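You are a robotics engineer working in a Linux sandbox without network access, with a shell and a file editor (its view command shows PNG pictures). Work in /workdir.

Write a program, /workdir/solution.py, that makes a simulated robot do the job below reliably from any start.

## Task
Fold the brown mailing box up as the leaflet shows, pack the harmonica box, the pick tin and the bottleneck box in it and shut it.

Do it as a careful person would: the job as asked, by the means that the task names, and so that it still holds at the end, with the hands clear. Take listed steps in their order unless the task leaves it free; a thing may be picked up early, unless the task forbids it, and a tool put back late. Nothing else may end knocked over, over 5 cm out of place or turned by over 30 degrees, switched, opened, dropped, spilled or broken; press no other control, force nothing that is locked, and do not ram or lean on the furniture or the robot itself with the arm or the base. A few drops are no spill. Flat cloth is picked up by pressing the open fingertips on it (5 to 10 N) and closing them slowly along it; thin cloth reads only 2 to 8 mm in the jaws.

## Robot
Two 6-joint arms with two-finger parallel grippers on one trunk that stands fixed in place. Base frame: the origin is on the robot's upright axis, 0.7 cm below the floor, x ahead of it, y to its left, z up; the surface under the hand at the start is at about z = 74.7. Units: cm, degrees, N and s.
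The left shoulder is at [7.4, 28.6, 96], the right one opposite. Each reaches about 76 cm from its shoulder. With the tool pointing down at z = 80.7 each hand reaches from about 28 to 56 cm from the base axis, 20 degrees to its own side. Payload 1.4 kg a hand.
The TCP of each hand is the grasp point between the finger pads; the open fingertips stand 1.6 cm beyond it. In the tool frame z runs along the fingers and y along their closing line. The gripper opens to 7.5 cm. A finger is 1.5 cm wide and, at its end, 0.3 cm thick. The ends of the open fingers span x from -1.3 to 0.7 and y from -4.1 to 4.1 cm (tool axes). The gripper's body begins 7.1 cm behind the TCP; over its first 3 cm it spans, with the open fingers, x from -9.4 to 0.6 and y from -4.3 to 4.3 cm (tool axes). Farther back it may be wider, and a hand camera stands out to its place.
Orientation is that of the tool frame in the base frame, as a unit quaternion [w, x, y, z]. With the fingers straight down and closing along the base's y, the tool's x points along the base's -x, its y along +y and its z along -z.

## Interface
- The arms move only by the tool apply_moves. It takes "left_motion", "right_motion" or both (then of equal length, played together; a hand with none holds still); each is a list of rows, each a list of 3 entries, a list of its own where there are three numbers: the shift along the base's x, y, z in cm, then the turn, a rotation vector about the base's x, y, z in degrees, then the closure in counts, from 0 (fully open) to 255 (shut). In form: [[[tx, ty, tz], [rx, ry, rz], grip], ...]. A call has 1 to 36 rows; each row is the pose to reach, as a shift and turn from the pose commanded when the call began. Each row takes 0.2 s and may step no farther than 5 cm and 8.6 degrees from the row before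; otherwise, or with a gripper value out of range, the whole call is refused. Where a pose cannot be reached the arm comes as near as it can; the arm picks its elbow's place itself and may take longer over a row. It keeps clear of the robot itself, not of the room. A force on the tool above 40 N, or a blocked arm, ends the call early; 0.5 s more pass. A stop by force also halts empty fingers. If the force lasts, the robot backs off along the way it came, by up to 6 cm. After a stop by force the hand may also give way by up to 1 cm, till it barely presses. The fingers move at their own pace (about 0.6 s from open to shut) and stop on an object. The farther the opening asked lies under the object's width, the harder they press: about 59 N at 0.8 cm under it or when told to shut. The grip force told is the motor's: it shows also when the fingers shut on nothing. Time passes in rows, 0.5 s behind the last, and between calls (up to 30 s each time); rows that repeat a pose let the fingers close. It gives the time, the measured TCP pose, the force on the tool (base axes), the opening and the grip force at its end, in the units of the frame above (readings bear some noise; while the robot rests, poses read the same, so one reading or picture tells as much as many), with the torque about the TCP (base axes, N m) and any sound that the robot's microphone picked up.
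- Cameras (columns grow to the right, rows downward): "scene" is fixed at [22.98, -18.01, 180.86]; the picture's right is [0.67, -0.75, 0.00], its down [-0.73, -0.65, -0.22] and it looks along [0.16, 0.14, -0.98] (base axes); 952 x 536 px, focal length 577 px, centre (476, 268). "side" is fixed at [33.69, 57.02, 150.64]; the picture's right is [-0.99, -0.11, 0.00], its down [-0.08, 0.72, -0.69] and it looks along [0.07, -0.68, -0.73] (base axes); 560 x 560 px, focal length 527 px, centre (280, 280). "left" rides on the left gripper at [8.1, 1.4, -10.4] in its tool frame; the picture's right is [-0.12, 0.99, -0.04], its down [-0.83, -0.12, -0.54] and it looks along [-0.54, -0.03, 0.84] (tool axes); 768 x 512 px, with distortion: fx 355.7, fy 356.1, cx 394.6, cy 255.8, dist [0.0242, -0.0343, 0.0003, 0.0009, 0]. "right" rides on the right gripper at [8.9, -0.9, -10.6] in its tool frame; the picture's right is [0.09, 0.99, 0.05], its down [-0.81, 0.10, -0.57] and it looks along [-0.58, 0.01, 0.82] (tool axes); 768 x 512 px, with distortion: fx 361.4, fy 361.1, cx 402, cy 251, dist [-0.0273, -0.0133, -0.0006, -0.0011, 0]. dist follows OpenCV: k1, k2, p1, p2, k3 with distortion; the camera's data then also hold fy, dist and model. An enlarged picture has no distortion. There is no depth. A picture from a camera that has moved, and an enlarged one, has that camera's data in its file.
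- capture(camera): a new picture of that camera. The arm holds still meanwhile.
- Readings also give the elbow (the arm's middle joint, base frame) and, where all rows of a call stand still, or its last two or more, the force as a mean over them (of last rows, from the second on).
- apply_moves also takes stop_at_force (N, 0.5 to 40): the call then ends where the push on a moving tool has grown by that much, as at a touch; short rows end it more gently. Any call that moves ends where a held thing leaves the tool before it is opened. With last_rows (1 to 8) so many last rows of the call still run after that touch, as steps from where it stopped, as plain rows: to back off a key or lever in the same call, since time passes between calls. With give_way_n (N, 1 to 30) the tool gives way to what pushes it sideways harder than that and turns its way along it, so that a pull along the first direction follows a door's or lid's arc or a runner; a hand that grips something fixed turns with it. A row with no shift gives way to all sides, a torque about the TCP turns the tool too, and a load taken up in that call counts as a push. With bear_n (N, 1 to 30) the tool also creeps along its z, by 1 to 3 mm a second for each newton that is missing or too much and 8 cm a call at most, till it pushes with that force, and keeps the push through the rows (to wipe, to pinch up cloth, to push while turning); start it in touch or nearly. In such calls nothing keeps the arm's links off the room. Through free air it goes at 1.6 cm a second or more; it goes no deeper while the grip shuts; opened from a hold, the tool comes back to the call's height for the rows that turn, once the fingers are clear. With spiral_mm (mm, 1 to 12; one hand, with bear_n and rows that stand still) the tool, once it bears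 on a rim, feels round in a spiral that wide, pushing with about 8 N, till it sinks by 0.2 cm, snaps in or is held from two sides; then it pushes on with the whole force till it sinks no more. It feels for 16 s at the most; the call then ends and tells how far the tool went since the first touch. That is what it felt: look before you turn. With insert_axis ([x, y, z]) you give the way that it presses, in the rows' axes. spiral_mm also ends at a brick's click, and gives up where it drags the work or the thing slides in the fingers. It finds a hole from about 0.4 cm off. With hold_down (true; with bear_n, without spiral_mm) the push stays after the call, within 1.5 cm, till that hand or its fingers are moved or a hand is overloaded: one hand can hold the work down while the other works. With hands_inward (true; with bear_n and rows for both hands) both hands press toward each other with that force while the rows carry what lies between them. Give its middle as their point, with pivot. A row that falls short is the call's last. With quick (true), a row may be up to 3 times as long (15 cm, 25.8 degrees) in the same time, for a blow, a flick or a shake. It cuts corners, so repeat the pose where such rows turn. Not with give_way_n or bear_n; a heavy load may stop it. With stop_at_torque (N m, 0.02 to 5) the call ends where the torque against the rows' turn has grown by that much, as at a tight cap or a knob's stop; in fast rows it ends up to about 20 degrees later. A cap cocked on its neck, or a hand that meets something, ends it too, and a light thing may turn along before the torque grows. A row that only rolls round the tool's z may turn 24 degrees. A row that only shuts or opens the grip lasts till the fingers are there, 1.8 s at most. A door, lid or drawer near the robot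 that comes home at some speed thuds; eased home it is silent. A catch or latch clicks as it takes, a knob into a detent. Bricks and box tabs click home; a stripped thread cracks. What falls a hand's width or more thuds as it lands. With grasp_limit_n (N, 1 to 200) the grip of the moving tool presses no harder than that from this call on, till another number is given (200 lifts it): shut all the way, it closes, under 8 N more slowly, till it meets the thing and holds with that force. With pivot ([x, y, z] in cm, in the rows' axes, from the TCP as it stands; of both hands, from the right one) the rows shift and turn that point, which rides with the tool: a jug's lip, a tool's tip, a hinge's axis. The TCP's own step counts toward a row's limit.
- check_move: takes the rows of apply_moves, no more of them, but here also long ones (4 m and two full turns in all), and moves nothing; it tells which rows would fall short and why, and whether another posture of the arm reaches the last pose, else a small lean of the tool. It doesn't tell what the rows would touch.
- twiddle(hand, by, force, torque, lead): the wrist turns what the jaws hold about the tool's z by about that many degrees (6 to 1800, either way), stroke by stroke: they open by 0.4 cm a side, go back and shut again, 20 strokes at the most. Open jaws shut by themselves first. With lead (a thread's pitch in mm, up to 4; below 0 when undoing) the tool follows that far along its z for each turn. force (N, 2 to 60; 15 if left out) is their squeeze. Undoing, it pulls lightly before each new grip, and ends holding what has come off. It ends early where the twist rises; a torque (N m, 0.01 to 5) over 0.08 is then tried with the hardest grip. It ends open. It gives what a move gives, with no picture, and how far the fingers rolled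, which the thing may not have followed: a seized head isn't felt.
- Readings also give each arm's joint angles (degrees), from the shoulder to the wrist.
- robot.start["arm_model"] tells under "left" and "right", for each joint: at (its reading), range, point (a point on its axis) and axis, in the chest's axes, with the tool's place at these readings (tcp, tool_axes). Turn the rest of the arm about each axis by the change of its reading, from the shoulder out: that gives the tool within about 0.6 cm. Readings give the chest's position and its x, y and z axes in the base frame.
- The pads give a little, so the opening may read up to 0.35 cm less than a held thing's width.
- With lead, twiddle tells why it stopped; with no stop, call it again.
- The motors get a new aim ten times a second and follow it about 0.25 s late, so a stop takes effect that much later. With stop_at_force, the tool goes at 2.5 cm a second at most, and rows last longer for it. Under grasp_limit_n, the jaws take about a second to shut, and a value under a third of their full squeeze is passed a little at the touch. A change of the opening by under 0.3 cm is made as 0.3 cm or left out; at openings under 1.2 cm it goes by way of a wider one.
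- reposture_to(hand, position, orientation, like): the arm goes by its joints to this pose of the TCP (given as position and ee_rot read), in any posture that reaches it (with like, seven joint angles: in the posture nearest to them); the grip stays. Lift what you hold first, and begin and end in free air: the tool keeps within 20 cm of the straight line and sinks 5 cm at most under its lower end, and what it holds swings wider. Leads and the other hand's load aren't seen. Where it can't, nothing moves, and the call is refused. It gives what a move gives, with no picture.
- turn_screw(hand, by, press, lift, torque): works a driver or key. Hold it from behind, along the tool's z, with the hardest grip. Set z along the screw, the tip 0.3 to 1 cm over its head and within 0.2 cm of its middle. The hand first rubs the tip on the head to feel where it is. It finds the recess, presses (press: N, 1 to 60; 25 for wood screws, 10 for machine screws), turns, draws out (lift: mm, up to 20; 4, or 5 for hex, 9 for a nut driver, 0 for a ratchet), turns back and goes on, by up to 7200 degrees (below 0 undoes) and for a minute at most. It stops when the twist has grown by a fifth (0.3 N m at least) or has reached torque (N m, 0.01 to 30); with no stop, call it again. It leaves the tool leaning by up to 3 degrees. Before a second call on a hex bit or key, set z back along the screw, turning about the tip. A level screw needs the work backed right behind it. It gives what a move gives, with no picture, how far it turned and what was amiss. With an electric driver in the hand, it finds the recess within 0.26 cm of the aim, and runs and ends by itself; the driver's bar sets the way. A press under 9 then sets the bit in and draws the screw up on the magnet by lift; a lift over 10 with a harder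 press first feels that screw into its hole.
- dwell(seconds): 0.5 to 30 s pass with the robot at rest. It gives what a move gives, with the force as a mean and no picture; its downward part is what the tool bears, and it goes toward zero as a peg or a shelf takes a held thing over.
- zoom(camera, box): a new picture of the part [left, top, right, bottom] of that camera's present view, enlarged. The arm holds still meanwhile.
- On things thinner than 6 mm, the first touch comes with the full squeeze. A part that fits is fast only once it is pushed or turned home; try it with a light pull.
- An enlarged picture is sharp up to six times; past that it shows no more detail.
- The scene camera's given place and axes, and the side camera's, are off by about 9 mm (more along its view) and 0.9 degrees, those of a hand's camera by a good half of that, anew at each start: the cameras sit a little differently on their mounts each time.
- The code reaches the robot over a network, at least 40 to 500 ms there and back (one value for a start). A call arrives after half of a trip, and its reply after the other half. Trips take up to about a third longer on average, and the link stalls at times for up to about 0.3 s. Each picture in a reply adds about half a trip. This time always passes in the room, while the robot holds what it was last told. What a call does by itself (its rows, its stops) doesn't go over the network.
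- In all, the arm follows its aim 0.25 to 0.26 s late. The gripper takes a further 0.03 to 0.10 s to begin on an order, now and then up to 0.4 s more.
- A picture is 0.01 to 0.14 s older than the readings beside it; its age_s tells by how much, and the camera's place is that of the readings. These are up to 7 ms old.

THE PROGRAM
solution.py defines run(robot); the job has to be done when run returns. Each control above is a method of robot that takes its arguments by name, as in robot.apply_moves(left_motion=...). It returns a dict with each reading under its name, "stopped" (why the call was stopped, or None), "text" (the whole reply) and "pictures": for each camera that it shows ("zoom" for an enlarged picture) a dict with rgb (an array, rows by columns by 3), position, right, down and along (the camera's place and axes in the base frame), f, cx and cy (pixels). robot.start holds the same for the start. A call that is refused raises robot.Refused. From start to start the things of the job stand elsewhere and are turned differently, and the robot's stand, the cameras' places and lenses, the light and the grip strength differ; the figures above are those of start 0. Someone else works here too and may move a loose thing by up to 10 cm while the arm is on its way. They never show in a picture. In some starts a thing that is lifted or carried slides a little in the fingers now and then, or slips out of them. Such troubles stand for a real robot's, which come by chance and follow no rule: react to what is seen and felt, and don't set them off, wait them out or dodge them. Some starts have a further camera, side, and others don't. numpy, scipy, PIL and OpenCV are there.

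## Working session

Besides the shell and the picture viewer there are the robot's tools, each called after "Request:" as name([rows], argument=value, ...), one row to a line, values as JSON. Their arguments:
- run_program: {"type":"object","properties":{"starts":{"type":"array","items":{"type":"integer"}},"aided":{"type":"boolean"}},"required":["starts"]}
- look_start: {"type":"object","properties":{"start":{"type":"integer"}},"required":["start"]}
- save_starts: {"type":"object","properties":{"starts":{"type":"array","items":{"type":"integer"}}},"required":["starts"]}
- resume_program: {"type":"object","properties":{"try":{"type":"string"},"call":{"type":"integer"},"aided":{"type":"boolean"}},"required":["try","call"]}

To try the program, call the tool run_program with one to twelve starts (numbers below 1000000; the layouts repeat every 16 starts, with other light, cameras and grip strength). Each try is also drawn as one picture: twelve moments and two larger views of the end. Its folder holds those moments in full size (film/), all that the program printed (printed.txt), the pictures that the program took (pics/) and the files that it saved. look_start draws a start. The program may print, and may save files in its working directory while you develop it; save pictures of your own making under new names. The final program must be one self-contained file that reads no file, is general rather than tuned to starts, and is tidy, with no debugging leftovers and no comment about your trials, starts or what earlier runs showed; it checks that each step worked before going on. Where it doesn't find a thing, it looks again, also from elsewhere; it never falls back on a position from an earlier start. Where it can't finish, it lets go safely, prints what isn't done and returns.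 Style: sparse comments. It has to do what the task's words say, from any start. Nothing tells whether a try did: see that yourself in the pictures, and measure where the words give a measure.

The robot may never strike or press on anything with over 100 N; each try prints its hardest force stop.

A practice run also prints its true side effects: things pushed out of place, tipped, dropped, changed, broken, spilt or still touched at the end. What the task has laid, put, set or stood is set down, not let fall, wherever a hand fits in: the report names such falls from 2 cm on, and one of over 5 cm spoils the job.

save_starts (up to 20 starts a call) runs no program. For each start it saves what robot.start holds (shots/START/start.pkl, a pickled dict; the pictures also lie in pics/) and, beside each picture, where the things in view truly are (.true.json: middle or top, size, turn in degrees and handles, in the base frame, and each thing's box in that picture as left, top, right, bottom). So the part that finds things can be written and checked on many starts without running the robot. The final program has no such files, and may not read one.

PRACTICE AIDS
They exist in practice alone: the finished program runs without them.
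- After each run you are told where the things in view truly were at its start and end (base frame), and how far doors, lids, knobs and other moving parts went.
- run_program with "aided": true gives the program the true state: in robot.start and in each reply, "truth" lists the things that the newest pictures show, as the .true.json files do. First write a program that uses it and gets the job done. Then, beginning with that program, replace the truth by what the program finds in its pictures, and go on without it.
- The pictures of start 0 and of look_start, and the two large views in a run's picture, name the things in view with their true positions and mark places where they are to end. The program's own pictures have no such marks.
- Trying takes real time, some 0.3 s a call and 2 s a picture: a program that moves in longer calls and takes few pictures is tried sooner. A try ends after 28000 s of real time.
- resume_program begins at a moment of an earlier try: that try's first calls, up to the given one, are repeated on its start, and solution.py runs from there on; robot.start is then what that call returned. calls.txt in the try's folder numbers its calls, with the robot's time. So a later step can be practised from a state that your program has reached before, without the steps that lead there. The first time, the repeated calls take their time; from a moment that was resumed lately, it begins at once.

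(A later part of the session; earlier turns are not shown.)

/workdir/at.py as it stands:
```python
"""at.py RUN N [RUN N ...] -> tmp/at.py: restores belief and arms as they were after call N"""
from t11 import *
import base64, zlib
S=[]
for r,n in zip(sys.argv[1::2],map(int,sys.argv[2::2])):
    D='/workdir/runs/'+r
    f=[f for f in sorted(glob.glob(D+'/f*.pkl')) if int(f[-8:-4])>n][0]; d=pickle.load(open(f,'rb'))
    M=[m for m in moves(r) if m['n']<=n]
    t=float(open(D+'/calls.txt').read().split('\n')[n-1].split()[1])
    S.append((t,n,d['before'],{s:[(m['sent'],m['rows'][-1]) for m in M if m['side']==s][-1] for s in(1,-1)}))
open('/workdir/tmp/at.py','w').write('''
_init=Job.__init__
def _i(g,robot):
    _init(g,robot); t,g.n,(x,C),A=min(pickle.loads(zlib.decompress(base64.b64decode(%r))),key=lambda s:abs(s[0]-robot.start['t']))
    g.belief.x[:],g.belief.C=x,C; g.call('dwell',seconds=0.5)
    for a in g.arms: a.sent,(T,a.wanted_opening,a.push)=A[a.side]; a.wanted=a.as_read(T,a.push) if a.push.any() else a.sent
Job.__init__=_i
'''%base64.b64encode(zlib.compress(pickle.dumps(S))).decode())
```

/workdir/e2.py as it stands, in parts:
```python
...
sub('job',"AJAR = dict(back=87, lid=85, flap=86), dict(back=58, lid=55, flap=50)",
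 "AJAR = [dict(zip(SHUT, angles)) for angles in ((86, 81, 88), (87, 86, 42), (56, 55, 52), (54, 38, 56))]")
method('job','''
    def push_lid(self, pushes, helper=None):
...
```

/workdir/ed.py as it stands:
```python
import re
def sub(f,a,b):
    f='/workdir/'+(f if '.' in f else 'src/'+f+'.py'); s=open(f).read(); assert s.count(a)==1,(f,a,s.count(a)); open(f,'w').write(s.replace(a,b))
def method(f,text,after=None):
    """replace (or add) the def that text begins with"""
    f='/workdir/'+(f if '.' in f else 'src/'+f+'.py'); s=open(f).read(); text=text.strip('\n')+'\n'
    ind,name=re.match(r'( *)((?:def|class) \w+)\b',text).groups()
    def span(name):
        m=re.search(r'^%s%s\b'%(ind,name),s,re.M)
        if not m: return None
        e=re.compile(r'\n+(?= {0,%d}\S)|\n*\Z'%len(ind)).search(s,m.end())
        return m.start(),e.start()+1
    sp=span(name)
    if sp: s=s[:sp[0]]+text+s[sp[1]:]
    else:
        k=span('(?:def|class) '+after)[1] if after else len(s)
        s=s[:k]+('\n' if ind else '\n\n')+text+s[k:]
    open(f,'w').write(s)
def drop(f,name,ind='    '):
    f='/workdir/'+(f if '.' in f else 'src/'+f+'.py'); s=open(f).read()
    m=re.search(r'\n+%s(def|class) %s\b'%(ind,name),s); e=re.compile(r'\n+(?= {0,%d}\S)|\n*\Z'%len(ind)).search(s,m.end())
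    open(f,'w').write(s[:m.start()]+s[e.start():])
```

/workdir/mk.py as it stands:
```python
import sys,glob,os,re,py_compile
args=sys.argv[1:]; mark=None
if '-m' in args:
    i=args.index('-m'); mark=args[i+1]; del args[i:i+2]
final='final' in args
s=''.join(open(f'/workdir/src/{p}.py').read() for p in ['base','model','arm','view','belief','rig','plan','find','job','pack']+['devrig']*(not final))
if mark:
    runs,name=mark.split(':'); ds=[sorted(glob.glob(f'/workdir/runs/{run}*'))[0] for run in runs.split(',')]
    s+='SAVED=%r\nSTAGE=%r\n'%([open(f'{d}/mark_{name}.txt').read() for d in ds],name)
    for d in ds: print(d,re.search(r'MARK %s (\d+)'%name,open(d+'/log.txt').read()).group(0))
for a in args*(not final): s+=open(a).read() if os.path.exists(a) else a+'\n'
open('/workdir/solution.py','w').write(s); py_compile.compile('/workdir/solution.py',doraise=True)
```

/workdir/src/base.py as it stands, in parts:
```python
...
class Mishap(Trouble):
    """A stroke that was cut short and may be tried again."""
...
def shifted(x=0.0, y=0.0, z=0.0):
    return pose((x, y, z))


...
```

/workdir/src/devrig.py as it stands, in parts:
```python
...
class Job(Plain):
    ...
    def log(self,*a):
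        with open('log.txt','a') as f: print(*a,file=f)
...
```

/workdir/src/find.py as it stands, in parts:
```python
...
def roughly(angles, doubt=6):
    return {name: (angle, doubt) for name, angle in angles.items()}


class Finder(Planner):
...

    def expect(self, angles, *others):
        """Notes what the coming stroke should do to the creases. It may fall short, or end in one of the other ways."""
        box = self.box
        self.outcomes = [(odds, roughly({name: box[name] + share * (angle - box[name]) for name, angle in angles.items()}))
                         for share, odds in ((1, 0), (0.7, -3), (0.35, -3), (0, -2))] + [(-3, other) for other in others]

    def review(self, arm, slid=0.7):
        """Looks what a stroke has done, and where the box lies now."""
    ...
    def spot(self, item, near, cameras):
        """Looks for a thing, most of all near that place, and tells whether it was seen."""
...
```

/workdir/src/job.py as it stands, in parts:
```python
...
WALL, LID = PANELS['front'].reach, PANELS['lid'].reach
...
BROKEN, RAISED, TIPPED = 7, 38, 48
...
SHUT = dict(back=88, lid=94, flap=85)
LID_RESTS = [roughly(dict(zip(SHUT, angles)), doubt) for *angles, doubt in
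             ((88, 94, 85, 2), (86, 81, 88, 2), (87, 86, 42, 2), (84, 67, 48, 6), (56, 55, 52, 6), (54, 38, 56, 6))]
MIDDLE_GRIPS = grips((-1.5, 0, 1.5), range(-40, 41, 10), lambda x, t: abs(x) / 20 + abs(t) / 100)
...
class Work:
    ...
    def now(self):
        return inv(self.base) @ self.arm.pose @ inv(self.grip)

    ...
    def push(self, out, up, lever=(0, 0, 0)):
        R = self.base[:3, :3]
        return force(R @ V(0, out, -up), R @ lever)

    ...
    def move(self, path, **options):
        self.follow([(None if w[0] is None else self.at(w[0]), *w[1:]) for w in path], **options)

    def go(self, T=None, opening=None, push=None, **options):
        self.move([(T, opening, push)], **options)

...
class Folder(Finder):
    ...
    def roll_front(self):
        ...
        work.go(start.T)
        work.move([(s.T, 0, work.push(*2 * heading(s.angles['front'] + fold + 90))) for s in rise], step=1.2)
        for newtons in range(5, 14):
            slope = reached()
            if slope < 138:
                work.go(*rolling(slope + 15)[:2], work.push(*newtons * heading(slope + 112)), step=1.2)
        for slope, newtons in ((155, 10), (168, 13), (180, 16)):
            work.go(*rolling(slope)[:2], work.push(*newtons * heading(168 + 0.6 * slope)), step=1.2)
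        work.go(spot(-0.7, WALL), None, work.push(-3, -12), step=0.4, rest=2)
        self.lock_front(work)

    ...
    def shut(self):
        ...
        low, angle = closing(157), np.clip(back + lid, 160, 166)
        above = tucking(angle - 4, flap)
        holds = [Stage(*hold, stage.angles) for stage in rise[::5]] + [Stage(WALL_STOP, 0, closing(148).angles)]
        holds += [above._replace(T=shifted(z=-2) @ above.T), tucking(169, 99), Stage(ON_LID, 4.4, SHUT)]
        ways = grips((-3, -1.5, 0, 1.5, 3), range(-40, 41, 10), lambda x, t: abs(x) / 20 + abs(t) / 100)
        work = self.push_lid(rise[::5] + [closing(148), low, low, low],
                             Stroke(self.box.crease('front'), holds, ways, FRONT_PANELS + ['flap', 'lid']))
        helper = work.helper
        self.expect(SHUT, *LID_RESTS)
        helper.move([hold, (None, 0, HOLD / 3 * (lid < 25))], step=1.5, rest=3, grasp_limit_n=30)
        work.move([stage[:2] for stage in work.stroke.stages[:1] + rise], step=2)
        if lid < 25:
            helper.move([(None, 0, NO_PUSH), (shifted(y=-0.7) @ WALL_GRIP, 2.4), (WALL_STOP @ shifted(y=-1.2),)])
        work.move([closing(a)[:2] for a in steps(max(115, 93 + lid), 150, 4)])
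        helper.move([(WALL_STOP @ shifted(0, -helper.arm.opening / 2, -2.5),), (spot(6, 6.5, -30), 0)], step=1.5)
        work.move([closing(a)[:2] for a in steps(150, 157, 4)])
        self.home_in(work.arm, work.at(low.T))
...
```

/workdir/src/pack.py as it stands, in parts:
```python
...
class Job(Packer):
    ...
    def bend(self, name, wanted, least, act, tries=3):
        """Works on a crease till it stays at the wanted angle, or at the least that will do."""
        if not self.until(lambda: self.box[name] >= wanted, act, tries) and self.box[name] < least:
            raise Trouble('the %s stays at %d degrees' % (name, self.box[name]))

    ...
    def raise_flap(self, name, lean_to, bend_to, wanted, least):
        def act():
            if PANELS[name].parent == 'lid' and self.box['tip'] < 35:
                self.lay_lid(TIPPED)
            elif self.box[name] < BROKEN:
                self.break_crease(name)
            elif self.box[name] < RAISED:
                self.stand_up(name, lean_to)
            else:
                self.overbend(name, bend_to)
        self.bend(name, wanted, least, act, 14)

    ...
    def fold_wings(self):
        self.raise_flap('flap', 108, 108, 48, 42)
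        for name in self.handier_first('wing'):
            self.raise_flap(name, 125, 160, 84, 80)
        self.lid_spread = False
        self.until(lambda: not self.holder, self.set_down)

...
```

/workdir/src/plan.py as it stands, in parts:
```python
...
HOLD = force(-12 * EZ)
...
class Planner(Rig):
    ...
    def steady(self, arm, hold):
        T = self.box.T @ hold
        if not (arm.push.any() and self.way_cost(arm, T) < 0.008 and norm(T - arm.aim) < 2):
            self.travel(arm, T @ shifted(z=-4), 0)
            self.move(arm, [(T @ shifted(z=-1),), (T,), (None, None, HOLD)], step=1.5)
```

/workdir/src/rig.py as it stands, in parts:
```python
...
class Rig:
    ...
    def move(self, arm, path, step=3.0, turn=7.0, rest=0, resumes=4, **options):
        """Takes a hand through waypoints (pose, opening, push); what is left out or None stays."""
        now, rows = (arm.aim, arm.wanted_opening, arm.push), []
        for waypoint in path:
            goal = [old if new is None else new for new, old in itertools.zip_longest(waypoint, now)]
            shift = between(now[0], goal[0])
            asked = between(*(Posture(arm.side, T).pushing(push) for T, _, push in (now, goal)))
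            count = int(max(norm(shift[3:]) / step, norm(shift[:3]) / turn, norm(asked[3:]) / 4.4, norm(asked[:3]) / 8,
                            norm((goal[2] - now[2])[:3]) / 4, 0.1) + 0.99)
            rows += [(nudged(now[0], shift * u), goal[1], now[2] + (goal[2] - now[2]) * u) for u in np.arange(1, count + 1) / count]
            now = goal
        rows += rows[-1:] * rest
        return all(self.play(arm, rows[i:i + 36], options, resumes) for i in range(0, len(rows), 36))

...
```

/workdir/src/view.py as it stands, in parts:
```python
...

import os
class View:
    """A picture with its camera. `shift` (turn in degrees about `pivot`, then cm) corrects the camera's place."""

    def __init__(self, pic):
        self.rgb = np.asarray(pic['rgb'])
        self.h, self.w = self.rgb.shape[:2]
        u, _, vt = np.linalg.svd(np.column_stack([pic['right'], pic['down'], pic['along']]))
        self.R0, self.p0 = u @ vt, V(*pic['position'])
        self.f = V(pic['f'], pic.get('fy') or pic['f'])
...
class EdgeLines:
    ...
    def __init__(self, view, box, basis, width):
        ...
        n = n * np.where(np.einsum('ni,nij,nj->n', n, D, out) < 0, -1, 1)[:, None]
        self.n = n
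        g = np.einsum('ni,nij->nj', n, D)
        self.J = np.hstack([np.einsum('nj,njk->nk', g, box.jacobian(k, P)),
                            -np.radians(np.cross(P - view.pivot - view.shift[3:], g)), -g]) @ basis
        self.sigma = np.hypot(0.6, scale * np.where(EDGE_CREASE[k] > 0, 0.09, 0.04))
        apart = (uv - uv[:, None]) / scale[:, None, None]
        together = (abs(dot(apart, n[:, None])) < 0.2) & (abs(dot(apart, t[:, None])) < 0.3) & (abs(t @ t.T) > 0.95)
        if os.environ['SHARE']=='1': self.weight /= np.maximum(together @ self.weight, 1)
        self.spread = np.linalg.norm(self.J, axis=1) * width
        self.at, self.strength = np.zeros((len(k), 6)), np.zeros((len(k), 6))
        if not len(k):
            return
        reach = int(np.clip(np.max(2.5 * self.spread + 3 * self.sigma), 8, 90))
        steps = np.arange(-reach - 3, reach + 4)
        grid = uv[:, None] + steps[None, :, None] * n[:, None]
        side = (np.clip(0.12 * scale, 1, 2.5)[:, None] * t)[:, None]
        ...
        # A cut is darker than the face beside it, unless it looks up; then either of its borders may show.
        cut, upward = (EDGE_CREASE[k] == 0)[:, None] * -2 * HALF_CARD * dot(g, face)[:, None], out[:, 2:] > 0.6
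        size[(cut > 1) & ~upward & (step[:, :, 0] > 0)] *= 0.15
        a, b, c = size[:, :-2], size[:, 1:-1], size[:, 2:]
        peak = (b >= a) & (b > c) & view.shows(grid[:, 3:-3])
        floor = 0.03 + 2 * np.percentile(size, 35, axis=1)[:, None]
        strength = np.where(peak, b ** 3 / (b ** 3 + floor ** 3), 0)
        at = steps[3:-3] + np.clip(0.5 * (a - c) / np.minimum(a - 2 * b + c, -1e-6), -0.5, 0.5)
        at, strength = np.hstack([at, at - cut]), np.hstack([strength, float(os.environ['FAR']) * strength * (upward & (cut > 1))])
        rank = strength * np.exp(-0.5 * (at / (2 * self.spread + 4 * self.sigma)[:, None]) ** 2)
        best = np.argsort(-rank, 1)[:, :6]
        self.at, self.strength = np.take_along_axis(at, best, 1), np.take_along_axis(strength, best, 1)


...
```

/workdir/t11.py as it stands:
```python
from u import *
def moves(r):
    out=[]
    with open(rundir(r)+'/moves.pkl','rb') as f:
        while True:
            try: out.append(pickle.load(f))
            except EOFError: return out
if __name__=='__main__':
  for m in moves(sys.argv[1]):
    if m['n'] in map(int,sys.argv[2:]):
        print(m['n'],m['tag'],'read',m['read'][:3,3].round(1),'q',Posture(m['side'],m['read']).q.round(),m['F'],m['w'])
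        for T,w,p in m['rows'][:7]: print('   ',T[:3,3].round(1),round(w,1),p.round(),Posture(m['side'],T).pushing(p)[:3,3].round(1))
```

```bash
cd /workdir && cat > e_.py <<'E'
from ed import *
sub('view',"float(os.environ['FAR'])","0.7")
sub('view',"if os.environ['SHARE']=='1': ","")
sub('view','import os\nclass View:','class View:')
method('find','''    def expect(self, angles, *others):
        """Notes what the coming stroke should do to the creases. It may fall short, or end in one of the other ways."""
        box = self.box
        short = [(odds, roughly({name: box[name] + share * (angle - box[name]) for name, angle in angles.items()}))
                 for share, odds in ((1, 0), (0.7, -3), (0.35, -3), (0, -2))]
        self.outcomes = [(0, roughly(angles, 2))] + short + [(-3, other) for other in others]
''')
sub('job',"((88, 94, 85, 2), (86,","((86,")
sub('job',"LID_RESTS = ","AJAR = ")
sub('job',"*LID_RESTS","*AJAR")
sub('job',"\n             ((86, 81","\n        ((86, 81")
sub('pack',"        self.bend(name, wanted, least, act, 14)","        self.bend(name, RAISED, RAISED, act, 12)\n        self.bend(name, wanted, least, act, 6)")
sub('pack',"self.raise_flap(name, 125, 160, 84, 80)","self.raise_flap(name, 125, 160, 84, 72)")
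E
./py e_.py; ./ll 093_start73 230 342 170 | cut -c1-150 | head -75
```

```text
[231] box 39.3 2.3 -174 tilt1 FE-=77 FE+=78 F=23 B=1 | L[8.6 0.2 2.1] F[1 -2 1] w0.2
[232] S+=81 | L[8.6 0.1 2.0] F[2 -3 1] w4.5
[233]  | L[9.0 -0.1 6.9] F[2 -7 -1] w4.5
[236]  | L[1.3 -22.5 5.5] F[4 1 2] w0.0
[238]  | L[1.4 -22.5 5.5] F[1 -0 0] w0.0 | R[0.0 8.9 3.5] F[1 1 -0] w0.0
[239]  | L[1.4 -22.5 5.6] F[0 1 -0] w0.0 | R[0.0 6.6 0.7] F[-1 1 0] w0.0
[240]  | L[1.4 -22.5 5.4] F[-1 -1 1] w0.0 | R[0.1 6.6 0.7] F[1 1 0] w0.0
[241]  | L[1.4 -19.9 2.3] F[1 0 3] w0.0 | R[0.1 6.6 0.7] F[-0 1 -0] w0.0
[242] box 39.5 0.6 -173 tilt1 S-=78 S+=77 FE-=86 FE+=85 F=75 T=6 I=6 | L[1.6 -9.1 9.5] F[2 -3 -1] w0.0 | R[0.1 6.6 0.7] F[0 1 -1] w0.0
[243] box 39.9 -2.1 -173 tilt1 F=77 | L[1.3 -6.8 9.2] F[-3 0 -0] w1.0 | R[0.1 6.6 0.7] F[0 0 1] w0.0
[244] box 40.7 -8.8 -173 FE-=78 FE+=78 F=50 T=3 I=3 | L[1.3 -6.5 6.9] F[0 -1 1] w3.1 | R[0.1 6.6 0.7] F[-0 -0 0] w0.0
[245] F=35 T=1 | L[1.5 -8.1 4.5] F[-1 -0 1] w3.5 | R[0.1 6.6 0.7] F[-0 0 0] w0.0
[246]  | L[1.8 -9.3 3.0] F[1 -1 0] w3.5 | R[0.1 6.6 0.7] F[0 -0 1] w0.0
[247]  | L[2.0 -11.2 1.8] F[-1 1 1] w3.5 | R[0.1 6.6 0.7] F[1 1 0] w0.0
[248]  | L[1.4 -7.8 2.5] F[-1 -1 1] w3.5 | R[0.1 6.6 0.7] F[-0 0 0] w0.0
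[249]  | L[1.3 -7.7 1.9] F[-1 0 1] w2.8 | R[0.1 6.6 0.7] F[1 1 1] w0.0
[250] F=27 | L[1.8 -8.5 0.4] F[-0 -0 1] w3.1 | R[0.1 6.6 0.7] F[-0 -0 1] w0.0
[251]  | L[1.6 -9.1 0.8] F[-1 1 -1] w0.0 | R[0.1 6.6 0.7] F[0 0 0] w0.0
[252]  | L[1.6 -9.2 1.9] F[-3 4 -2] w2.0 | R[0.1 6.6 0.7] F[-0 1 0] w0.0
[253]  | L[1.5 -9.0 2.3] F[0 1 -1] w2.5 | R[0.1 6.6 0.7] F[0 1 0] w0.0
[254]  | L[1.3 -8.9 6.4] F[-0 -0 -1] w2.5 | R[0.1 6.6 0.7] F[0 1 -0] w0.0
[255] BE-=80 | L[1.3 -8.9 6.5] F[-1 1 -0] w2.5
[256]  | L[-0.1 -9.0 16.8] F[-1 1 -2] w2.5
[260]  | L[1.4 -22.1 6.1] F[-2 1 -0] w0.0
[262]  | L[1.4 -22.1 6.0] F[-0 0 2] w0.0 | R[-0.4 8.1 4.0] F[6 1 1] w0.0
[264]  | L[1.4 -22.1 6.1] F[0 1 1] w0.0
[265]  | L[1.5 -22.1 5.8] F[-0 0 1] w0.0
[266]  | L[1.7 -19.7 3.0] F[1 -1 2] w0.0
[267] FE-=89 FE+=89 F=88 T=5 I=4 | L[1.4 -9.1 9.5] F[7 -8 -2] w0.0
[268] FE-=108 FE+=105 F=94 T=13 I=11 | L[1.4 -7.4 9.2] F[7 -11 -0] w1.0
[269] FE-=111 FE+=107 T=34 I=13 | L[1.4 -6.6 8.1] F[3 -6 4] w2.7
[270] S-=80 S+=80 FE-=109 FE+=109 T=53 I=22 | L[1.4 -6.5 6.4] F[-3 3 9] w3.5
[271] T=50 I=34 | L[1.2 -6.6 5.9] F[-3 6 10] w3.5
[272] FE-=104 FE+=105 F=89 T=54 | L[1.2 -7.0 5.9] F[-2 5 16] w3.5
[273] FE-=109 FE+=109 F=92 T=56 I=27 | L[1.4 -6.4 5.8] F[1 -3 13] w3.5
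[274] FE-=106 | L[1.3 -7.0 5.8] F[-3 3 3] w2.8
[275] T=51 I=39 | L[1.3 -7.2 5.4] F[4 -4 8] w3.8
[276] FE-=101 FE+=103 T=54 I=35 | L[1.3 -7.4 5.5] F[-1 2 5] w2.8
[277] T=51 I=44 | L[1.4 -7.6 5.3] F[-2 0 10] w3.8
[278] FE-=96 FE+=100 T=53 | L[1.4 -7.7 5.2] F[1 -1 2] w2.9
[279] S-=86 FE-=93 FE+=93 T=55 I=77 | L[1.4 -8.0 3.6] F[-1 2 6] w3.8
[281] FE-=91 FE+=91 F=89 I=83 | L[1.6 -7.8 3.5] F[-1 -0 0] w2.7
[282]  | L[1.5 -7.8 3.5] F[-1 1 4] w2.6
[282]  | L[1.5 -7.8 3.5] F[-1 1 4] w2.6
[283] FE-=89 FE+=89 I=98 | L[1.5 -7.6 1.4] F[-5 5 2] w3.1
[284] F=90 T=62 I=118 | L[1.4 -8.7 1.1] F[-1 1 1] w0.9
[285] T=57 I=114 | L[1.5 -8.5 1.2] F[-2 3 -2] w1.6
[286] T=59 I=120 | L[1.6 -8.8 1.2] F[-2 2 0] w0.8
[287]  | L[1.6 -8.7 1.3] F[1 -1 28] w0.8
[288]  | L[1.6 -8.7 1.3] F[0 0 27] w0.9
[289]  | L[1.6 -8.7 1.2] F[0 0 27] w0.9
[290]  | L[1.6 -8.7 0.7] F[-0 0 26] w0.9
[291]  | L[1.5 -8.8 0.5] F[-5 7 0] w0.9
[292] T=50 I=112 | L[1.4 -8.3 1.8] F[4 -4 -2] w2.0
[293] T=58 I=122 | L[1.4 -8.7 1.8] F[2 -1 1] w0.8
[294]  | L[1.4 -8.7 1.9] F[2 -0 28] w0.8
[295]  | L[1.4 -8.7 1.9] F[1 -0 28] w0.9
[296]  | L[1.4 -8.7 1.8] F[1 -1 27] w0.9
[297]  | L[1.4 -8.7 1.0] F[-0 0 25] w0.9
[298]  | L[1.3 -8.6 0.5] F[-0 1 24] w0.9
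[299]  | L[1.4 -8.7 0.7] F[-6 7 0] w0.9
[300] T=50 I=112 | L[1.3 -8.4 2.0] F[-3 5 -2] w2.0
[301] I=108 | L[1.2 -7.8 1.6] F[-6 7 1] w2.6
[302]  | L[1.3 -8.0 0.3] F[1 -1 2] w3.1
[303] T=57 I=122 | L[1.5 -8.7 0.3] F[-3 4 -1] w0.8
[304] T=52 I=118 | L[1.4 -8.5 1.3] F[-7 10 -4] w1.7
[305] T=57 I=122 | L[1.4 -8.7 1.4] F[-1 2 -0] w0.8
[306]  | L[1.3 -8.7 1.5] F[2 -0 28] w0.8
[307]  | L[1.3 -8.7 1.4] F[2 -1 27] w0.9
[308]  | L[1.3 -8.7 1.4] F[2 -1 27] w0.9
[309]  | L[1.3 -8.7 0.8] F[0 -0 25] w0.9
[310]  | L[1.3 -8.7 0.6] F[-3 4 1] w0.9
[311] T=50 I=112 | L[1.2 -8.2 2.0] F[-7 9 -2] w2.0
[312] T=48 I=105 | L[1.2 -7.6 1.7] F[2 -2 1] w2.8
[313] I=109 | L[1.4 -7.9 0.3] F[1 0 2] w3.1
```

```bash
cd /workdir && for s in 64 65 66 68 70 74 78; do n=$(grep -h click runs/093_start$s/log.txt | head -1 | sed 's/.*\[\([0-9]*\)\].*/\1/'); echo == $s $n; ./ll 093_start$s $((n-16)) $((n-3)) 200 | sed 's/box [-0-9. ]*//; s/ERR([^)]*) //; s/FE+=[0-9]* //; s/S+=[0-9]* //' | awk '/w3\.[3-6]/ && c<5 {print; c++}' | cut -c1-110; done; ./py t11.py 093_start73 239; grep -h "40 N" runs/09[3]*/log.txt runs/08[58]*/log.txt | cut -c1-80
```

```text
== 64 264
[251] S-=82 FE-=103 T=57 I=18 | L[1.2 -6.6 6.2] F[-3 2 5] w3.5
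[252] FE-=101 F=90 T=61 I=26 | L[1.1 -6.9 5.5] F[-0 2 11] w3.5
[253] S-=87 FE-=88 F=76 T=78 I=24 | L[1.1 -8.1 5.3] F[-3 5 14] w3.5
[254] FE-=92 F=78 T=83 I=17 | L[1.2 -7.5 5.3] F[0 -2 12] w3.5
[258] S-=90 F=88 T=97 I=28 | L[1.2 -7.9 3.4] F[-0 -0 6] w3.5
== 65 259
[243] F=80 T=88 I=21 | L[1.7 -8.2 4.5] F[-1 -1 11] w3.6
== 66 245
== 68 222
[206] T=50 | R[-1.4 -7.0 7.0] F[4 2 4] w3.5
[207] S-=82 T=60 I=16 | R[-1.4 -7.1 6.2] F[-5 -4 6] w3.5
[208] S-=86 FE-=100 F=87 T=73 I=20 | R[-1.3 -7.5 5.4] F[3 4 12] w3.5
[209] S-=90 FE-=89 F=73 T=90 I=19 | R[-1.3 -8.7 5.2] F[4 7 14] w3.6
[210]  | R[-1.5 -8.4 5.2] F[0 -3 11] w3.5
== 70 348
[332] S-=83 F=92 T=60 I=18 | L[1.2 -6.8 6.0] F[-3 2 6] w3.5
[333] T=63 I=23 | L[1.1 -6.9 5.5] F[-3 3 10] w3.5
[334] S-=89 FE-=88 F=72 T=86 I=21 | L[1.1 -8.6 5.1] F[-4 5 14] w3.5
[335] F=74 T=90 I=14 | L[1.3 -7.9 5.1] F[3 -4 10] w3.5
[341] FE-=91 F=90 T=98 I=40 | L[1.3 -7.7 2.4] F[-2 1 8] w3.3
== 74 227
[211] S-=82 FE-=104 T=58 I=17 | L[1.4 -6.9 6.1] F[3 -1 8] w3.5
[212] S-=84 FE-=102 F=90 T=63 I=24 | L[1.3 -7.0 5.5] F[-3 4 12] w3.5
[213] S-=90 FE-=88 F=70 T=90 I=19 | L[1.3 -8.7 5.1] F[-3 3 14] w3.5
[214] F=75 T=92 I=13 | L[1.5 -7.9 5.1] F[3 -4 10] w3.5
[218] F=88 T=97 I=26 | L[1.5 -8.1 3.6] F[1 -1 8] w3.5
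== 78 218
[202] S-=84 FE-=102 F=89 T=65 I=23 | L[1.3 -7.0 5.6] F[-4 4 14] w3.5
[203] S-=90 FE-=88 F=71 T=89 I=20 | L[1.3 -8.6 5.3] F[-2 4 15] w3.5
[204]  | L[1.5 -8.2 5.2] F[-1 -3 12] w3.5
[208] F=84 I=28 | L[1.5 -8.4 4.4] F[3 -2 10] w3.6
239 roll_front read [40.4 -3.3 76. ] q [ 28.  38. 108.  16. -34. -67.] [1.0, -0.5, 0.5] 0.0
    [39.8 -5.9 77.3] 0 [0. 0. 0. 0. 0. 0.] [39.8 -5.9 77.3]
    [39.7 -5.  76.2] 0 [0. 0. 0. 0. 0. 0.] [39.7 -5.  76.2]
    [39.7 -4.4 75.4] 0 [0. 0. 0. 0. 0. 0.] [39.7 -4.4 75.4]
    [39.7 -4.4 75.4] 0 [ 0.  0. -4.  0.  0.  0.] [38.7 -5.4 74.1]
    [39.7 -4.4 75.4] 0 [ 0.  0. -8.  0.  0.  0.] [37.7 -6.5 72.8]
    [39.7 -4.4 75.4] 0 [  0.   0. -12.   0.   0.   0.] [36.6 -7.6 71.7]
   !! [92] overbend S- stopped in row 3 (left hand): the force on the tool passe
   !! [252] roll_front stopped in row 2 (right hand): the force on the tool pass
   !! [465] stand_up W+ stopped in row 5 (right hand): the force on the tool pas
   !! [100] stand_up S+ stopped in row 3 (left hand): the force on the tool pass
   !! [239] roll_front stopped in row 5 (right hand): the force on the tool pass
   !! [250] roll_front stopped in row 2 (right hand): the force on the tool pass
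   !! [504] pack bott stopped in row 11 (left hand): the force on the tool passe
   !! [92] stand_up S+ stopped in row 5 (left hand): the force on the tool passe
   !! [115] overbend S+ stopped in row 3 (left hand): the force on the tool pass
   !! [148] fold_ear BE+ stopped in row 6 (left hand): the force on the tool pas
   !! [43] break_crease S- stopped in row 7 (left hand): the force on the tool p
   !! [319] roll_front stopped in row 2 (right hand): the force on the tool pass
```

```bash
cd /workdir && cat > e_.py <<'E'
from ed import *
sub('rig',"norm((goal[2] - now[2])[:3]) / 4, 0.1)","norm((goal[2] - now[2])[:3]) / (4 if now[2].any() else 2), 0.1)")
sub('plan','''            self.move(arm, [(T @ shifted(z=-1),), (T,), (None, None, HOLD)], step=1.5)''','''            if not self.move(arm, [(T @ shifted(z=-1),), (T,), (None, None, HOLD)], step=1.5):
                raise Mishap('the %s hand was stopped' % arm.name)''')
sub('job','''        work.go(spot(-0.7, WALL), None''','''        for pull in (4, 6, 8, 10):
            if work.now[1, 3] < -1.6:
                work.go(None, None, work.push(pull, -13), rest=2)
        work.go(spot(-0.7, WALL), None''')
E
./py e_.py && ./py at.py 093_start73 259 && python3 mk.py -m 093_start73:fold_ears "UNTIL='fold_front'" tmp/at.py
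```

```text
/workdir/runs/093_start73 MARK fold_ears 221
```

Request:
resume_program(try="093_start73", call=259, aided=true)

```text
start 73: the program ran to its end; ended at 538 s after 40 calls; force stops 2, the hardest at 40 N; side effects: none; picture: runs/094_start73/film.png
truly, at the start (base frame, cm): brown mailing box middle [39.7, 15.2, 75.1], turned -166.0 degrees; harmonica box middle [67.7, 13.6, 77.0], turned -152.0 degrees; brown mailing box inside top [39.7, 15.0, 75.2], turned -166.0 degrees; pick tin middle [67.9, 7.5, 77.0], turned -119.0 degrees; bottleneck box middle [65.2, -0.6, 77.2], turned -57.0 degrees; brown mailing box front wall middle [36.9, 26.5, 75.1], turned to -0.0 degrees (shut 90.0, open 0.0); brown mailing box right front ear middle [26.0, 23.9, 75.1], turned to -0.0 degrees (shut 90.0, open 0.0); brown mailing box wall top middle [36.2, 29.3, 75.1], turned to -0.0 degrees (shut 90.0, open 0.0); brown mailing box right back ear middle [31.6, 1.2, 75.1], turned to 0.0 degrees (shut 90.0, open 0.0); brown mailing box right lid wing middle [35.3, -9.9, 75.1], turned to 0.0 degrees (shut 90.0, open 0.0); brown mailing box right side middle [28.8, 12.5, 75.1], turned to 0.0 degrees (shut 90.0, open 0.0); brown mailing box inner wall middle [35.5, 32.1, 75.1], turned to 0.0 degrees (shut 90.0, open 0.0); brown mailing box left front ear middle [47.8, 29.2, 75.1], turned to -0.0 degrees (shut 90.0, open 0.0); brown mailing box lid middle [45.1, -7.1, 75.1], turned to 0.0 degrees (shut 90.0, open 0.0); brown mailing box left side middle [50.6, 17.8, 75.1], turned to 0.0 degrees (shut 90.0, open 0.0); brown mailing box back wall middle [42.5, 3.8, 75.1], turned to -0.0 degrees (shut 90.0, open 0.0)
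truly, at the end (base frame, cm): brown mailing box middle [40.9, -10.8, 75.1], turned -173.0 degrees; harmonica box middle [67.7, 13.6, 77.0], turned -152.0 degrees; brown mailing box inside top [40.9, -11.0, 75.2], turned -173.0 degrees; pick tin middle [67.9, 7.5, 77.0], turned -119.0 degrees; bottleneck box middle [65.2, -0.6, 77.2], turned -57.0 degrees; teal band t-shirt middle [43.3, -48.0, 78.1], its own corners (two of the hem, then the upper outer ends) [[35.2, -48.5, 75.1], [42.6, -47.8, 75.1], [49.1, -56.7, 75.0], [38.4, -43.5, 75.3]], the middle of its top edge [52.2, -49.2, 75.4], 20% lying open; brown mailing box right lid wing middle [33.5, -35.1, 75.1], turned to 0.1 degrees (shut 90.0, open 0.0); brown mailing box lid flap middle [44.9, -44.3, 75.1], turned to 0.1 degrees (shut 90.0, open 0.0); brown mailing box lid middle [43.6, -33.6, 75.1], turned to -0.0 degrees (shut 90.0, open 0.0); brown mailing box right back ear middle [36.1, -20.3, 77.7], turned to 88.9 degrees (shut 90.0, open 0.0)
truly, parts that move: brown mailing box front wall turns from 90 (shut) to 0 (open) degrees: -0 at the start, -0 to 94.4 on the way, 89.5 at the end; brown mailing box right front ear turns from 90 (shut) to 0 (open) degrees: -0 at the start, -2.8 to 131.2 on the way, 89.6 at the end; brown mailing box wall top turns from 90 (shut) to 0 (open) degrees: -0 at the start, -0 to 97.1 on the way, 79.4 at the end; brown mailing box right back ear turns from 90 (shut) to 0 (open) degrees: 0 at the start, -2.8 to 150.7 on the way, 88.9 at the end; brown mailing box right lid wing turns from 90 (shut) to 0 (open) degrees: 0 at the start, 0 to 0.1 on the way, 0.1 at the end; brown mailing box right side turns from 90 (shut) to 0 (open) degrees: 0 at the start, 0 to 135.9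 on the way, 88.8 at the end; brown mailing box inner wall turns from 90 (shut) to 0 (open) degrees: 0 at the start, 0 to 109.2 on the way, 99.6 at the end; brown mailing box left front ear turns from 90 (shut) to 0 (open) degrees: -0 at the start, -14 to 131.7 on the way, 89.6 at the end
```

```bash
cd /workdir && ./lg 094_start73 200; ./ll 094_start73 264 300 150 | head -34
```

```text
runs/094_start73
cameras scene
   !! [286] roll_front heard: click, click
[292] roll_front: box 40.9 -10.8 -173 S-=89 S+=89 FE-=90 FE+=90 BE-=80(87) F=90 T=79 I=100
[264]  | L[1.3 -22.1 6.0] F[-1 0 0] w0.0
[265]  | L[1.6 -22.1 5.8] F[-2 -0 0] w0.0
[266]  | L[1.6 -22.1 5.8] F[0 1 0] w0.0
[267]  | L[1.6 -19.5 3.0] F[1 -0 1] w0.0
[268] FE-=89 FE+=89 F=88 T=5 I=4 | L[1.4 -9.0 9.5] F[4 -5 -1] w0.0
[269] FE-=108 FE+=105 F=94 T=13 I=11 | L[1.4 -7.5 9.1] F[2 -4 0] w1.1
[270] FE-=111 FE+=107 T=34 I=14 | L[1.3 -6.6 8.1] F[1 -3 3] w2.7
[271] S-=81 S+=81 FE-=108 FE+=109 F=93 T=56 I=18 | L[1.2 -6.7 6.4] F[-1 2 7] w3.5
[272] S+=82 I=29 | L[1.2 -6.8 5.8] F[5 -4 11] w3.5
[273] FE-=106 FE+=107 F=90 T=57 | L[1.1 -7.0 5.9] F[-4 6 16] w3.5
[274] S-=85 S+=85 FE-=87 FE+=87 F=74 T=64 I=41 | L[1.1 -8.4 5.6] F[-2 6 11] w3.5
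[275] FE+=90 F=82 T=71 I=25 | L[1.4 -7.3 5.6] F[4 -5 12] w3.5
[276] T=69 | L[1.2 -7.9 5.6] F[-1 1 3] w2.8
[277] T=66 I=37 | L[1.3 -7.7 5.1] F[-1 3 10] w3.8
[278] FE-=91 FE+=91 F=87 | L[1.3 -7.9 5.2] F[-1 -1 3] w2.8
[279] S-=90 S+=90 F=89 T=96 I=39 | L[1.3 -8.2 3.0] F[6 -4 6] w3.9
[280] I=43 | L[1.5 -7.8 2.8] F[4 -3 2] w2.8
[281] I=55 | L[1.3 -7.6 1.1] F[-6 8 2] w3.2
[282] S-=88 S+=88 T=71 I=109 | L[1.4 -8.7 1.0] F[-2 2 -1] w0.8
[283]  | L[1.7 -8.9 1.6] F[0 0 -1] w1.5
[284] T=73 | L[1.6 -8.8 1.6] F[-2 3 -0] w0.9
[285]  | L[1.6 -8.8 1.7] F[-2 1 28] w0.8
[286] T=80 I=100 | L[1.6 -8.8 1.6] F[0 1 27] w0.9
[287]  | L[1.5 -8.9 1.5] F[3 -2 1] w0.9
[288]  | L[1.7 -9.0 1.9] F[0 1 -1] w2.0
[289]  | L[1.5 -8.9 2.2] F[0 0 -1] w2.5
[290]  | L[1.5 -8.9 6.2] F[-3 3 -1] w2.5
[294]  | L[1.4 -8.9 6.1] F[-0 0 -1] w2.5
[295]  | L[1.4 -9.0 11.9] F[2 -2 -1] w2.5
[296]  | L[1.4 -9.0 12.0] F[-0 1 0] w2.5 | R[0.0 6.6 0.3] F[4 1 1] w0.0
[297]  | L[1.4 -9.0 12.0] F[-0 1 -0] w2.5 | R[0.2 8.6 5.3] F[1 0 -1] w0.0
[298]  | R[0.1 8.6 5.3] F[0 -1 -1] w0.0
[299] 
```

```bash
cd /workdir && cat > an <<'E'
#!/bin/bash
for d in /workdir/runs/$1*; do echo "== ${d##*/}"; grep -h "MISHAP\|TROUBLE\|!!\|LOST\|TILT\|draw\|change_hold\|press_front\|shut:" $d/log.txt | grep -v "heard: click, click" | sed 's/the force on the tool passed its limit at//; s/; the commanded pose is now the measured one//; s/stopped in row/row/; s/^ *//' | cut -c1-${2:-110}; grep -ho "bc [A-Z+-]*:\|overbend [A-Z+-]*:\|stand_up [A-Z+-]*:\|\] [FB]E.:" $d/log.txt | sort | uniq -c | awk '$1>1' | tr -s ' ' | tr '\n' ';'; echo; done
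E
chmod +x an; ./an 093 | grep -v "^$" | head -90
```

```text
== 093_start64
!! [92] overbend S- row 3 (left hand):  40 N 
MISHAP overbend S- the left hand was stopped
TROUBLE fold_wings Trouble('the wing- stays at 78 degrees')
 3 overbend S-:; 12 overbend W-:;
== 093_start65
!! [252] roll_front row 2 (right hand):  40 N 
!! [402] stand_up W+ right hand  row 2 (row 2: the arm would meet the other arm; short by 0.5 cm and 0.0 degre
[520] shut: ERR(-0.9 +0.6 +0.2 +0) 
[548] shut: ERR(-0.9 +0.7 +0.2 +1) B=88 L=94 W+=88 FL=85
== 093_start66
MISHAP lay_lid the box is not as expected
MISHAP overbend W+ the box is not as expected
[499] shut: ERR(-0.9 -0.5 +0.3 -0) W-=64(87)
[527] shut: box 41.7 11.2 168 ERR(-0.9 -0.4 +0.3 -1) B=46 L=29 W-=50(86) FL=68
[556] shut: box 43.1 13.2 161 ERR(-0.9 -0.5 +0.3 -0) L=31 W-=50(88) FL=94(87)
[585] shut: box 43.8 14.6 159 ERR(-0.9 -0.5 +0.3 -0) W-=50(88) FL=94(87)
[614] shut: box 44.9 16.7 158 ERR(-0.9 -0.5 +0.3 -1) W-=50(88) FL=95(90)
[643] shut: box 46.4 18.9 155 ERR(-0.9 -0.5 +0.3 -0) W-=50(91) FL=95(87)
TROUBLE shut_lid Trouble('the lid stays open')
== 093_start67
MISHAP lay_lid the box is not as expected
MISHAP lay_lid the box is not as expected
MISHAP lay_lid the box is not as expected
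MISHAP lay_lid the box is not as expected
MISHAP lay_lid the box is not as expected
MISHAP lay_lid the box is not as expected
MISHAP lay_lid the box is not as expected
[439] change_hold: ERR(-0.6 -0.2 -0.1 -1) 
MISHAP break_crease FL no hand reaches
MISHAP lay_lid the box is not as expected
[489] change_hold: ERR(-0.6 -0.3 -0.1 -1) 
MISHAP lay_lid the box is not as expected
[586] change_hold: ERR(-0.5 -0.5 -0.1 -1) 
set change_hold 0.38 right
!! [660] overbend W+ left hand  row 2 (row 2: the arm would meet the other arm; short by 2.0 cm and 0.0 degree
[768] shut: ERR(-1.0 -0.5 -0.2 -1) B=88 L=94 W+=94(99) FL=85
== 093_start68
!! [215] roll_front row 2 (right hand): the held thing left the tool
[514] shut: ERR(-1.2 -0.2 +0.3 -0) B=88 L=94 FL=85
== 093_start70
!! [152] break_crease S- row 18 (left hand): the held thing left the tool
!! [465] stand_up W+ row 5 (right hand):  40 N 
MISHAP stand_up W+ the right hand was stopped
!! [533] pack pick row 5 (right hand): the held thing left the tool
[655] shut: ERR(+0.1 +0.5 +0.2 +1) B=88 L=94 FL=85
 5 stand_up S+:; 4 stand_up S-:; 3 stand_up W+:;
== 093_start72
[475] shut: ERR(-1.8 +0.5 +0.4 +1) B=88 L=94 W-=96(109) W+=91(85) FL=85
== 093_start73
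!! [100] stand_up S+ row 3 (left hand):  40 N 
MISHAP stand_up S+ the left hand was stopped
!! [239] roll_front row 5 (right hand):  40 N 
!! [280] roll_front row 2 (left hand): the held thing left the tool
[408] press_front: BE-=80(86)
[479] press_front: BE-=80(86)
[550] press_front: 
TROUBLE fold_front Trouble('the tabs have not clicked')
== 093_start74
!! [37] break_crease S- row 19 (left hand): the held thing left the tool
[475] shut: ERR(-0.3 +0.6 +0.2 +1) B=88 L=94 FL=85
== 093_start75
MISHAP carry 35,5,-168 the box is not as expected
!! [415] overbend W+ right hand  row 1 (row 1: the arm would meet the other arm; short by 1.3 cm and 0.0 degre
!! [418] overbend W+ right hand  row 1 (row 1: the arm would meet the other arm; short by 1.2 cm and 0.0 degre
!! [419] overbend W+ right hand  row 1 (row 1: the arm would meet the other arm; short by 1.2 cm and 0.0 degre
!! [430] overbend W+ right hand  row 1 (row 1: the arm would meet the other arm; short by 0.4 cm and 4.0 degre
MISHAP overbend W+ the right hand found no clear way
!! [432] overbend W+ right hand  row 1 (row 1: the arm would meet the other arm; short by 1.5 cm and 0.0 degre
[551] shut: BE+=90 B=88 L=94 W+=88 FL=85
 2 overbend W+:;
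== 093_start77
!! [250] roll_front row 2 (right hand):  40 N 
[641] shut: box 36.9 1.6 170 B=88 L=94 FL=85
== 093_start78
[391] spot pick sc+ri LOST
!! [448] pack bott row 3 (right hand): the held thing left the tool
[493] shut: ERR(-0.7 -0.1 +0.2 -0) B=88 L=94 FL=85
```

```bash
cd /workdir && ./lg 093_start67 150 'MARK fold_back' | head -34 | sed 's/ERR([^)]*) //'; ./lg 093_start70 150 | grep "S[+-]:\|W+:" | sed 's/ERR([^)]*) //'; python3 tools.py -r 093_start67 -t lay_lid -n 'n<350' -c 4 -H 400
```

```text
runs/093_start67
   [310] lay_lid sc+le 0.00
   MISHAP lay_lid the box is not as expected
[319] lay_lid: B=33
   [328] lay_lid sc+le 0.36
   MISHAP lay_lid the box is not as expected
[337] lay_lid: 
   [345] lay_lid sc+le 0.43
   MISHAP lay_lid the box is not as expected
[354] lay_lid: 
   [362] lay_lid sc+le 0.43
   MISHAP lay_lid the box is not as expected
[371] lay_lid: 
   [380] lay_lid sc+le 0.41
   MISHAP lay_lid the box is not as expected
[389] lay_lid: 
   [397] lay_lid sc+le 0.42
   MISHAP lay_lid the box is not as expected
[406] lay_lid: 
   [415] lay_lid sc+le 0.41
   MISHAP lay_lid the box is not as expected
[424] lay_lid: 
[432] lay_lid: box 32.1 13.1 175 tilt47 B=47
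[435] lay_lid: box 32.1 13.0 175 tilt1 B=34
[439] change_hold: 
[447] lay_lid: box 32.2 12.8 176 tilt47 B=47
   set bc FL 0.00 None
   MISHAP bc FL no hand reaches
[456] bc FL: box 32.2 12.7 175 B=33
   [464] lay_lid sc+le 0.45
   MISHAP lay_lid the box is not as expected
[473] lay_lid: 
[482] lay_lid: box 32.4 12.3 176 tilt47 B=47
[485] lay_lid: box 32.4 12.2 176 tilt2 B=34
[42] bc S+: box 41.6 10.9 147 S+=9
[57] stand_up S+: box 43.0 11.1 145 S+=7
[70] stand_up S+: box 44.2 10.9 141 
[83] stand_up S+: box 44.4 11.0 136 
[97] stand_up S+: box 45.6 10.5 133 
[107] bc S+: S+=20
[122] stand_up S+: box 46.9 11.6 133 S+=64
[134] overbend S+: S+=84
[157] bc S-: box 40.2 5.8 175 S-=10
[172] stand_up S-: 
[185] stand_up S-: 
[199] stand_up S-: 
[209] bc S-: S-=20
[225] stand_up S-: box 41.7 5.9 173 S-=65
[238] overbend S-: S-=84
[460] bc W+: W+=16
[477] stand_up W+: box 43.1 2.9 175 B=34
[498] stand_up W+: W+=65
[509] overbend W+: W+=89
[520] stand_up W+: 
/workdir/runs/093_start67 12
```

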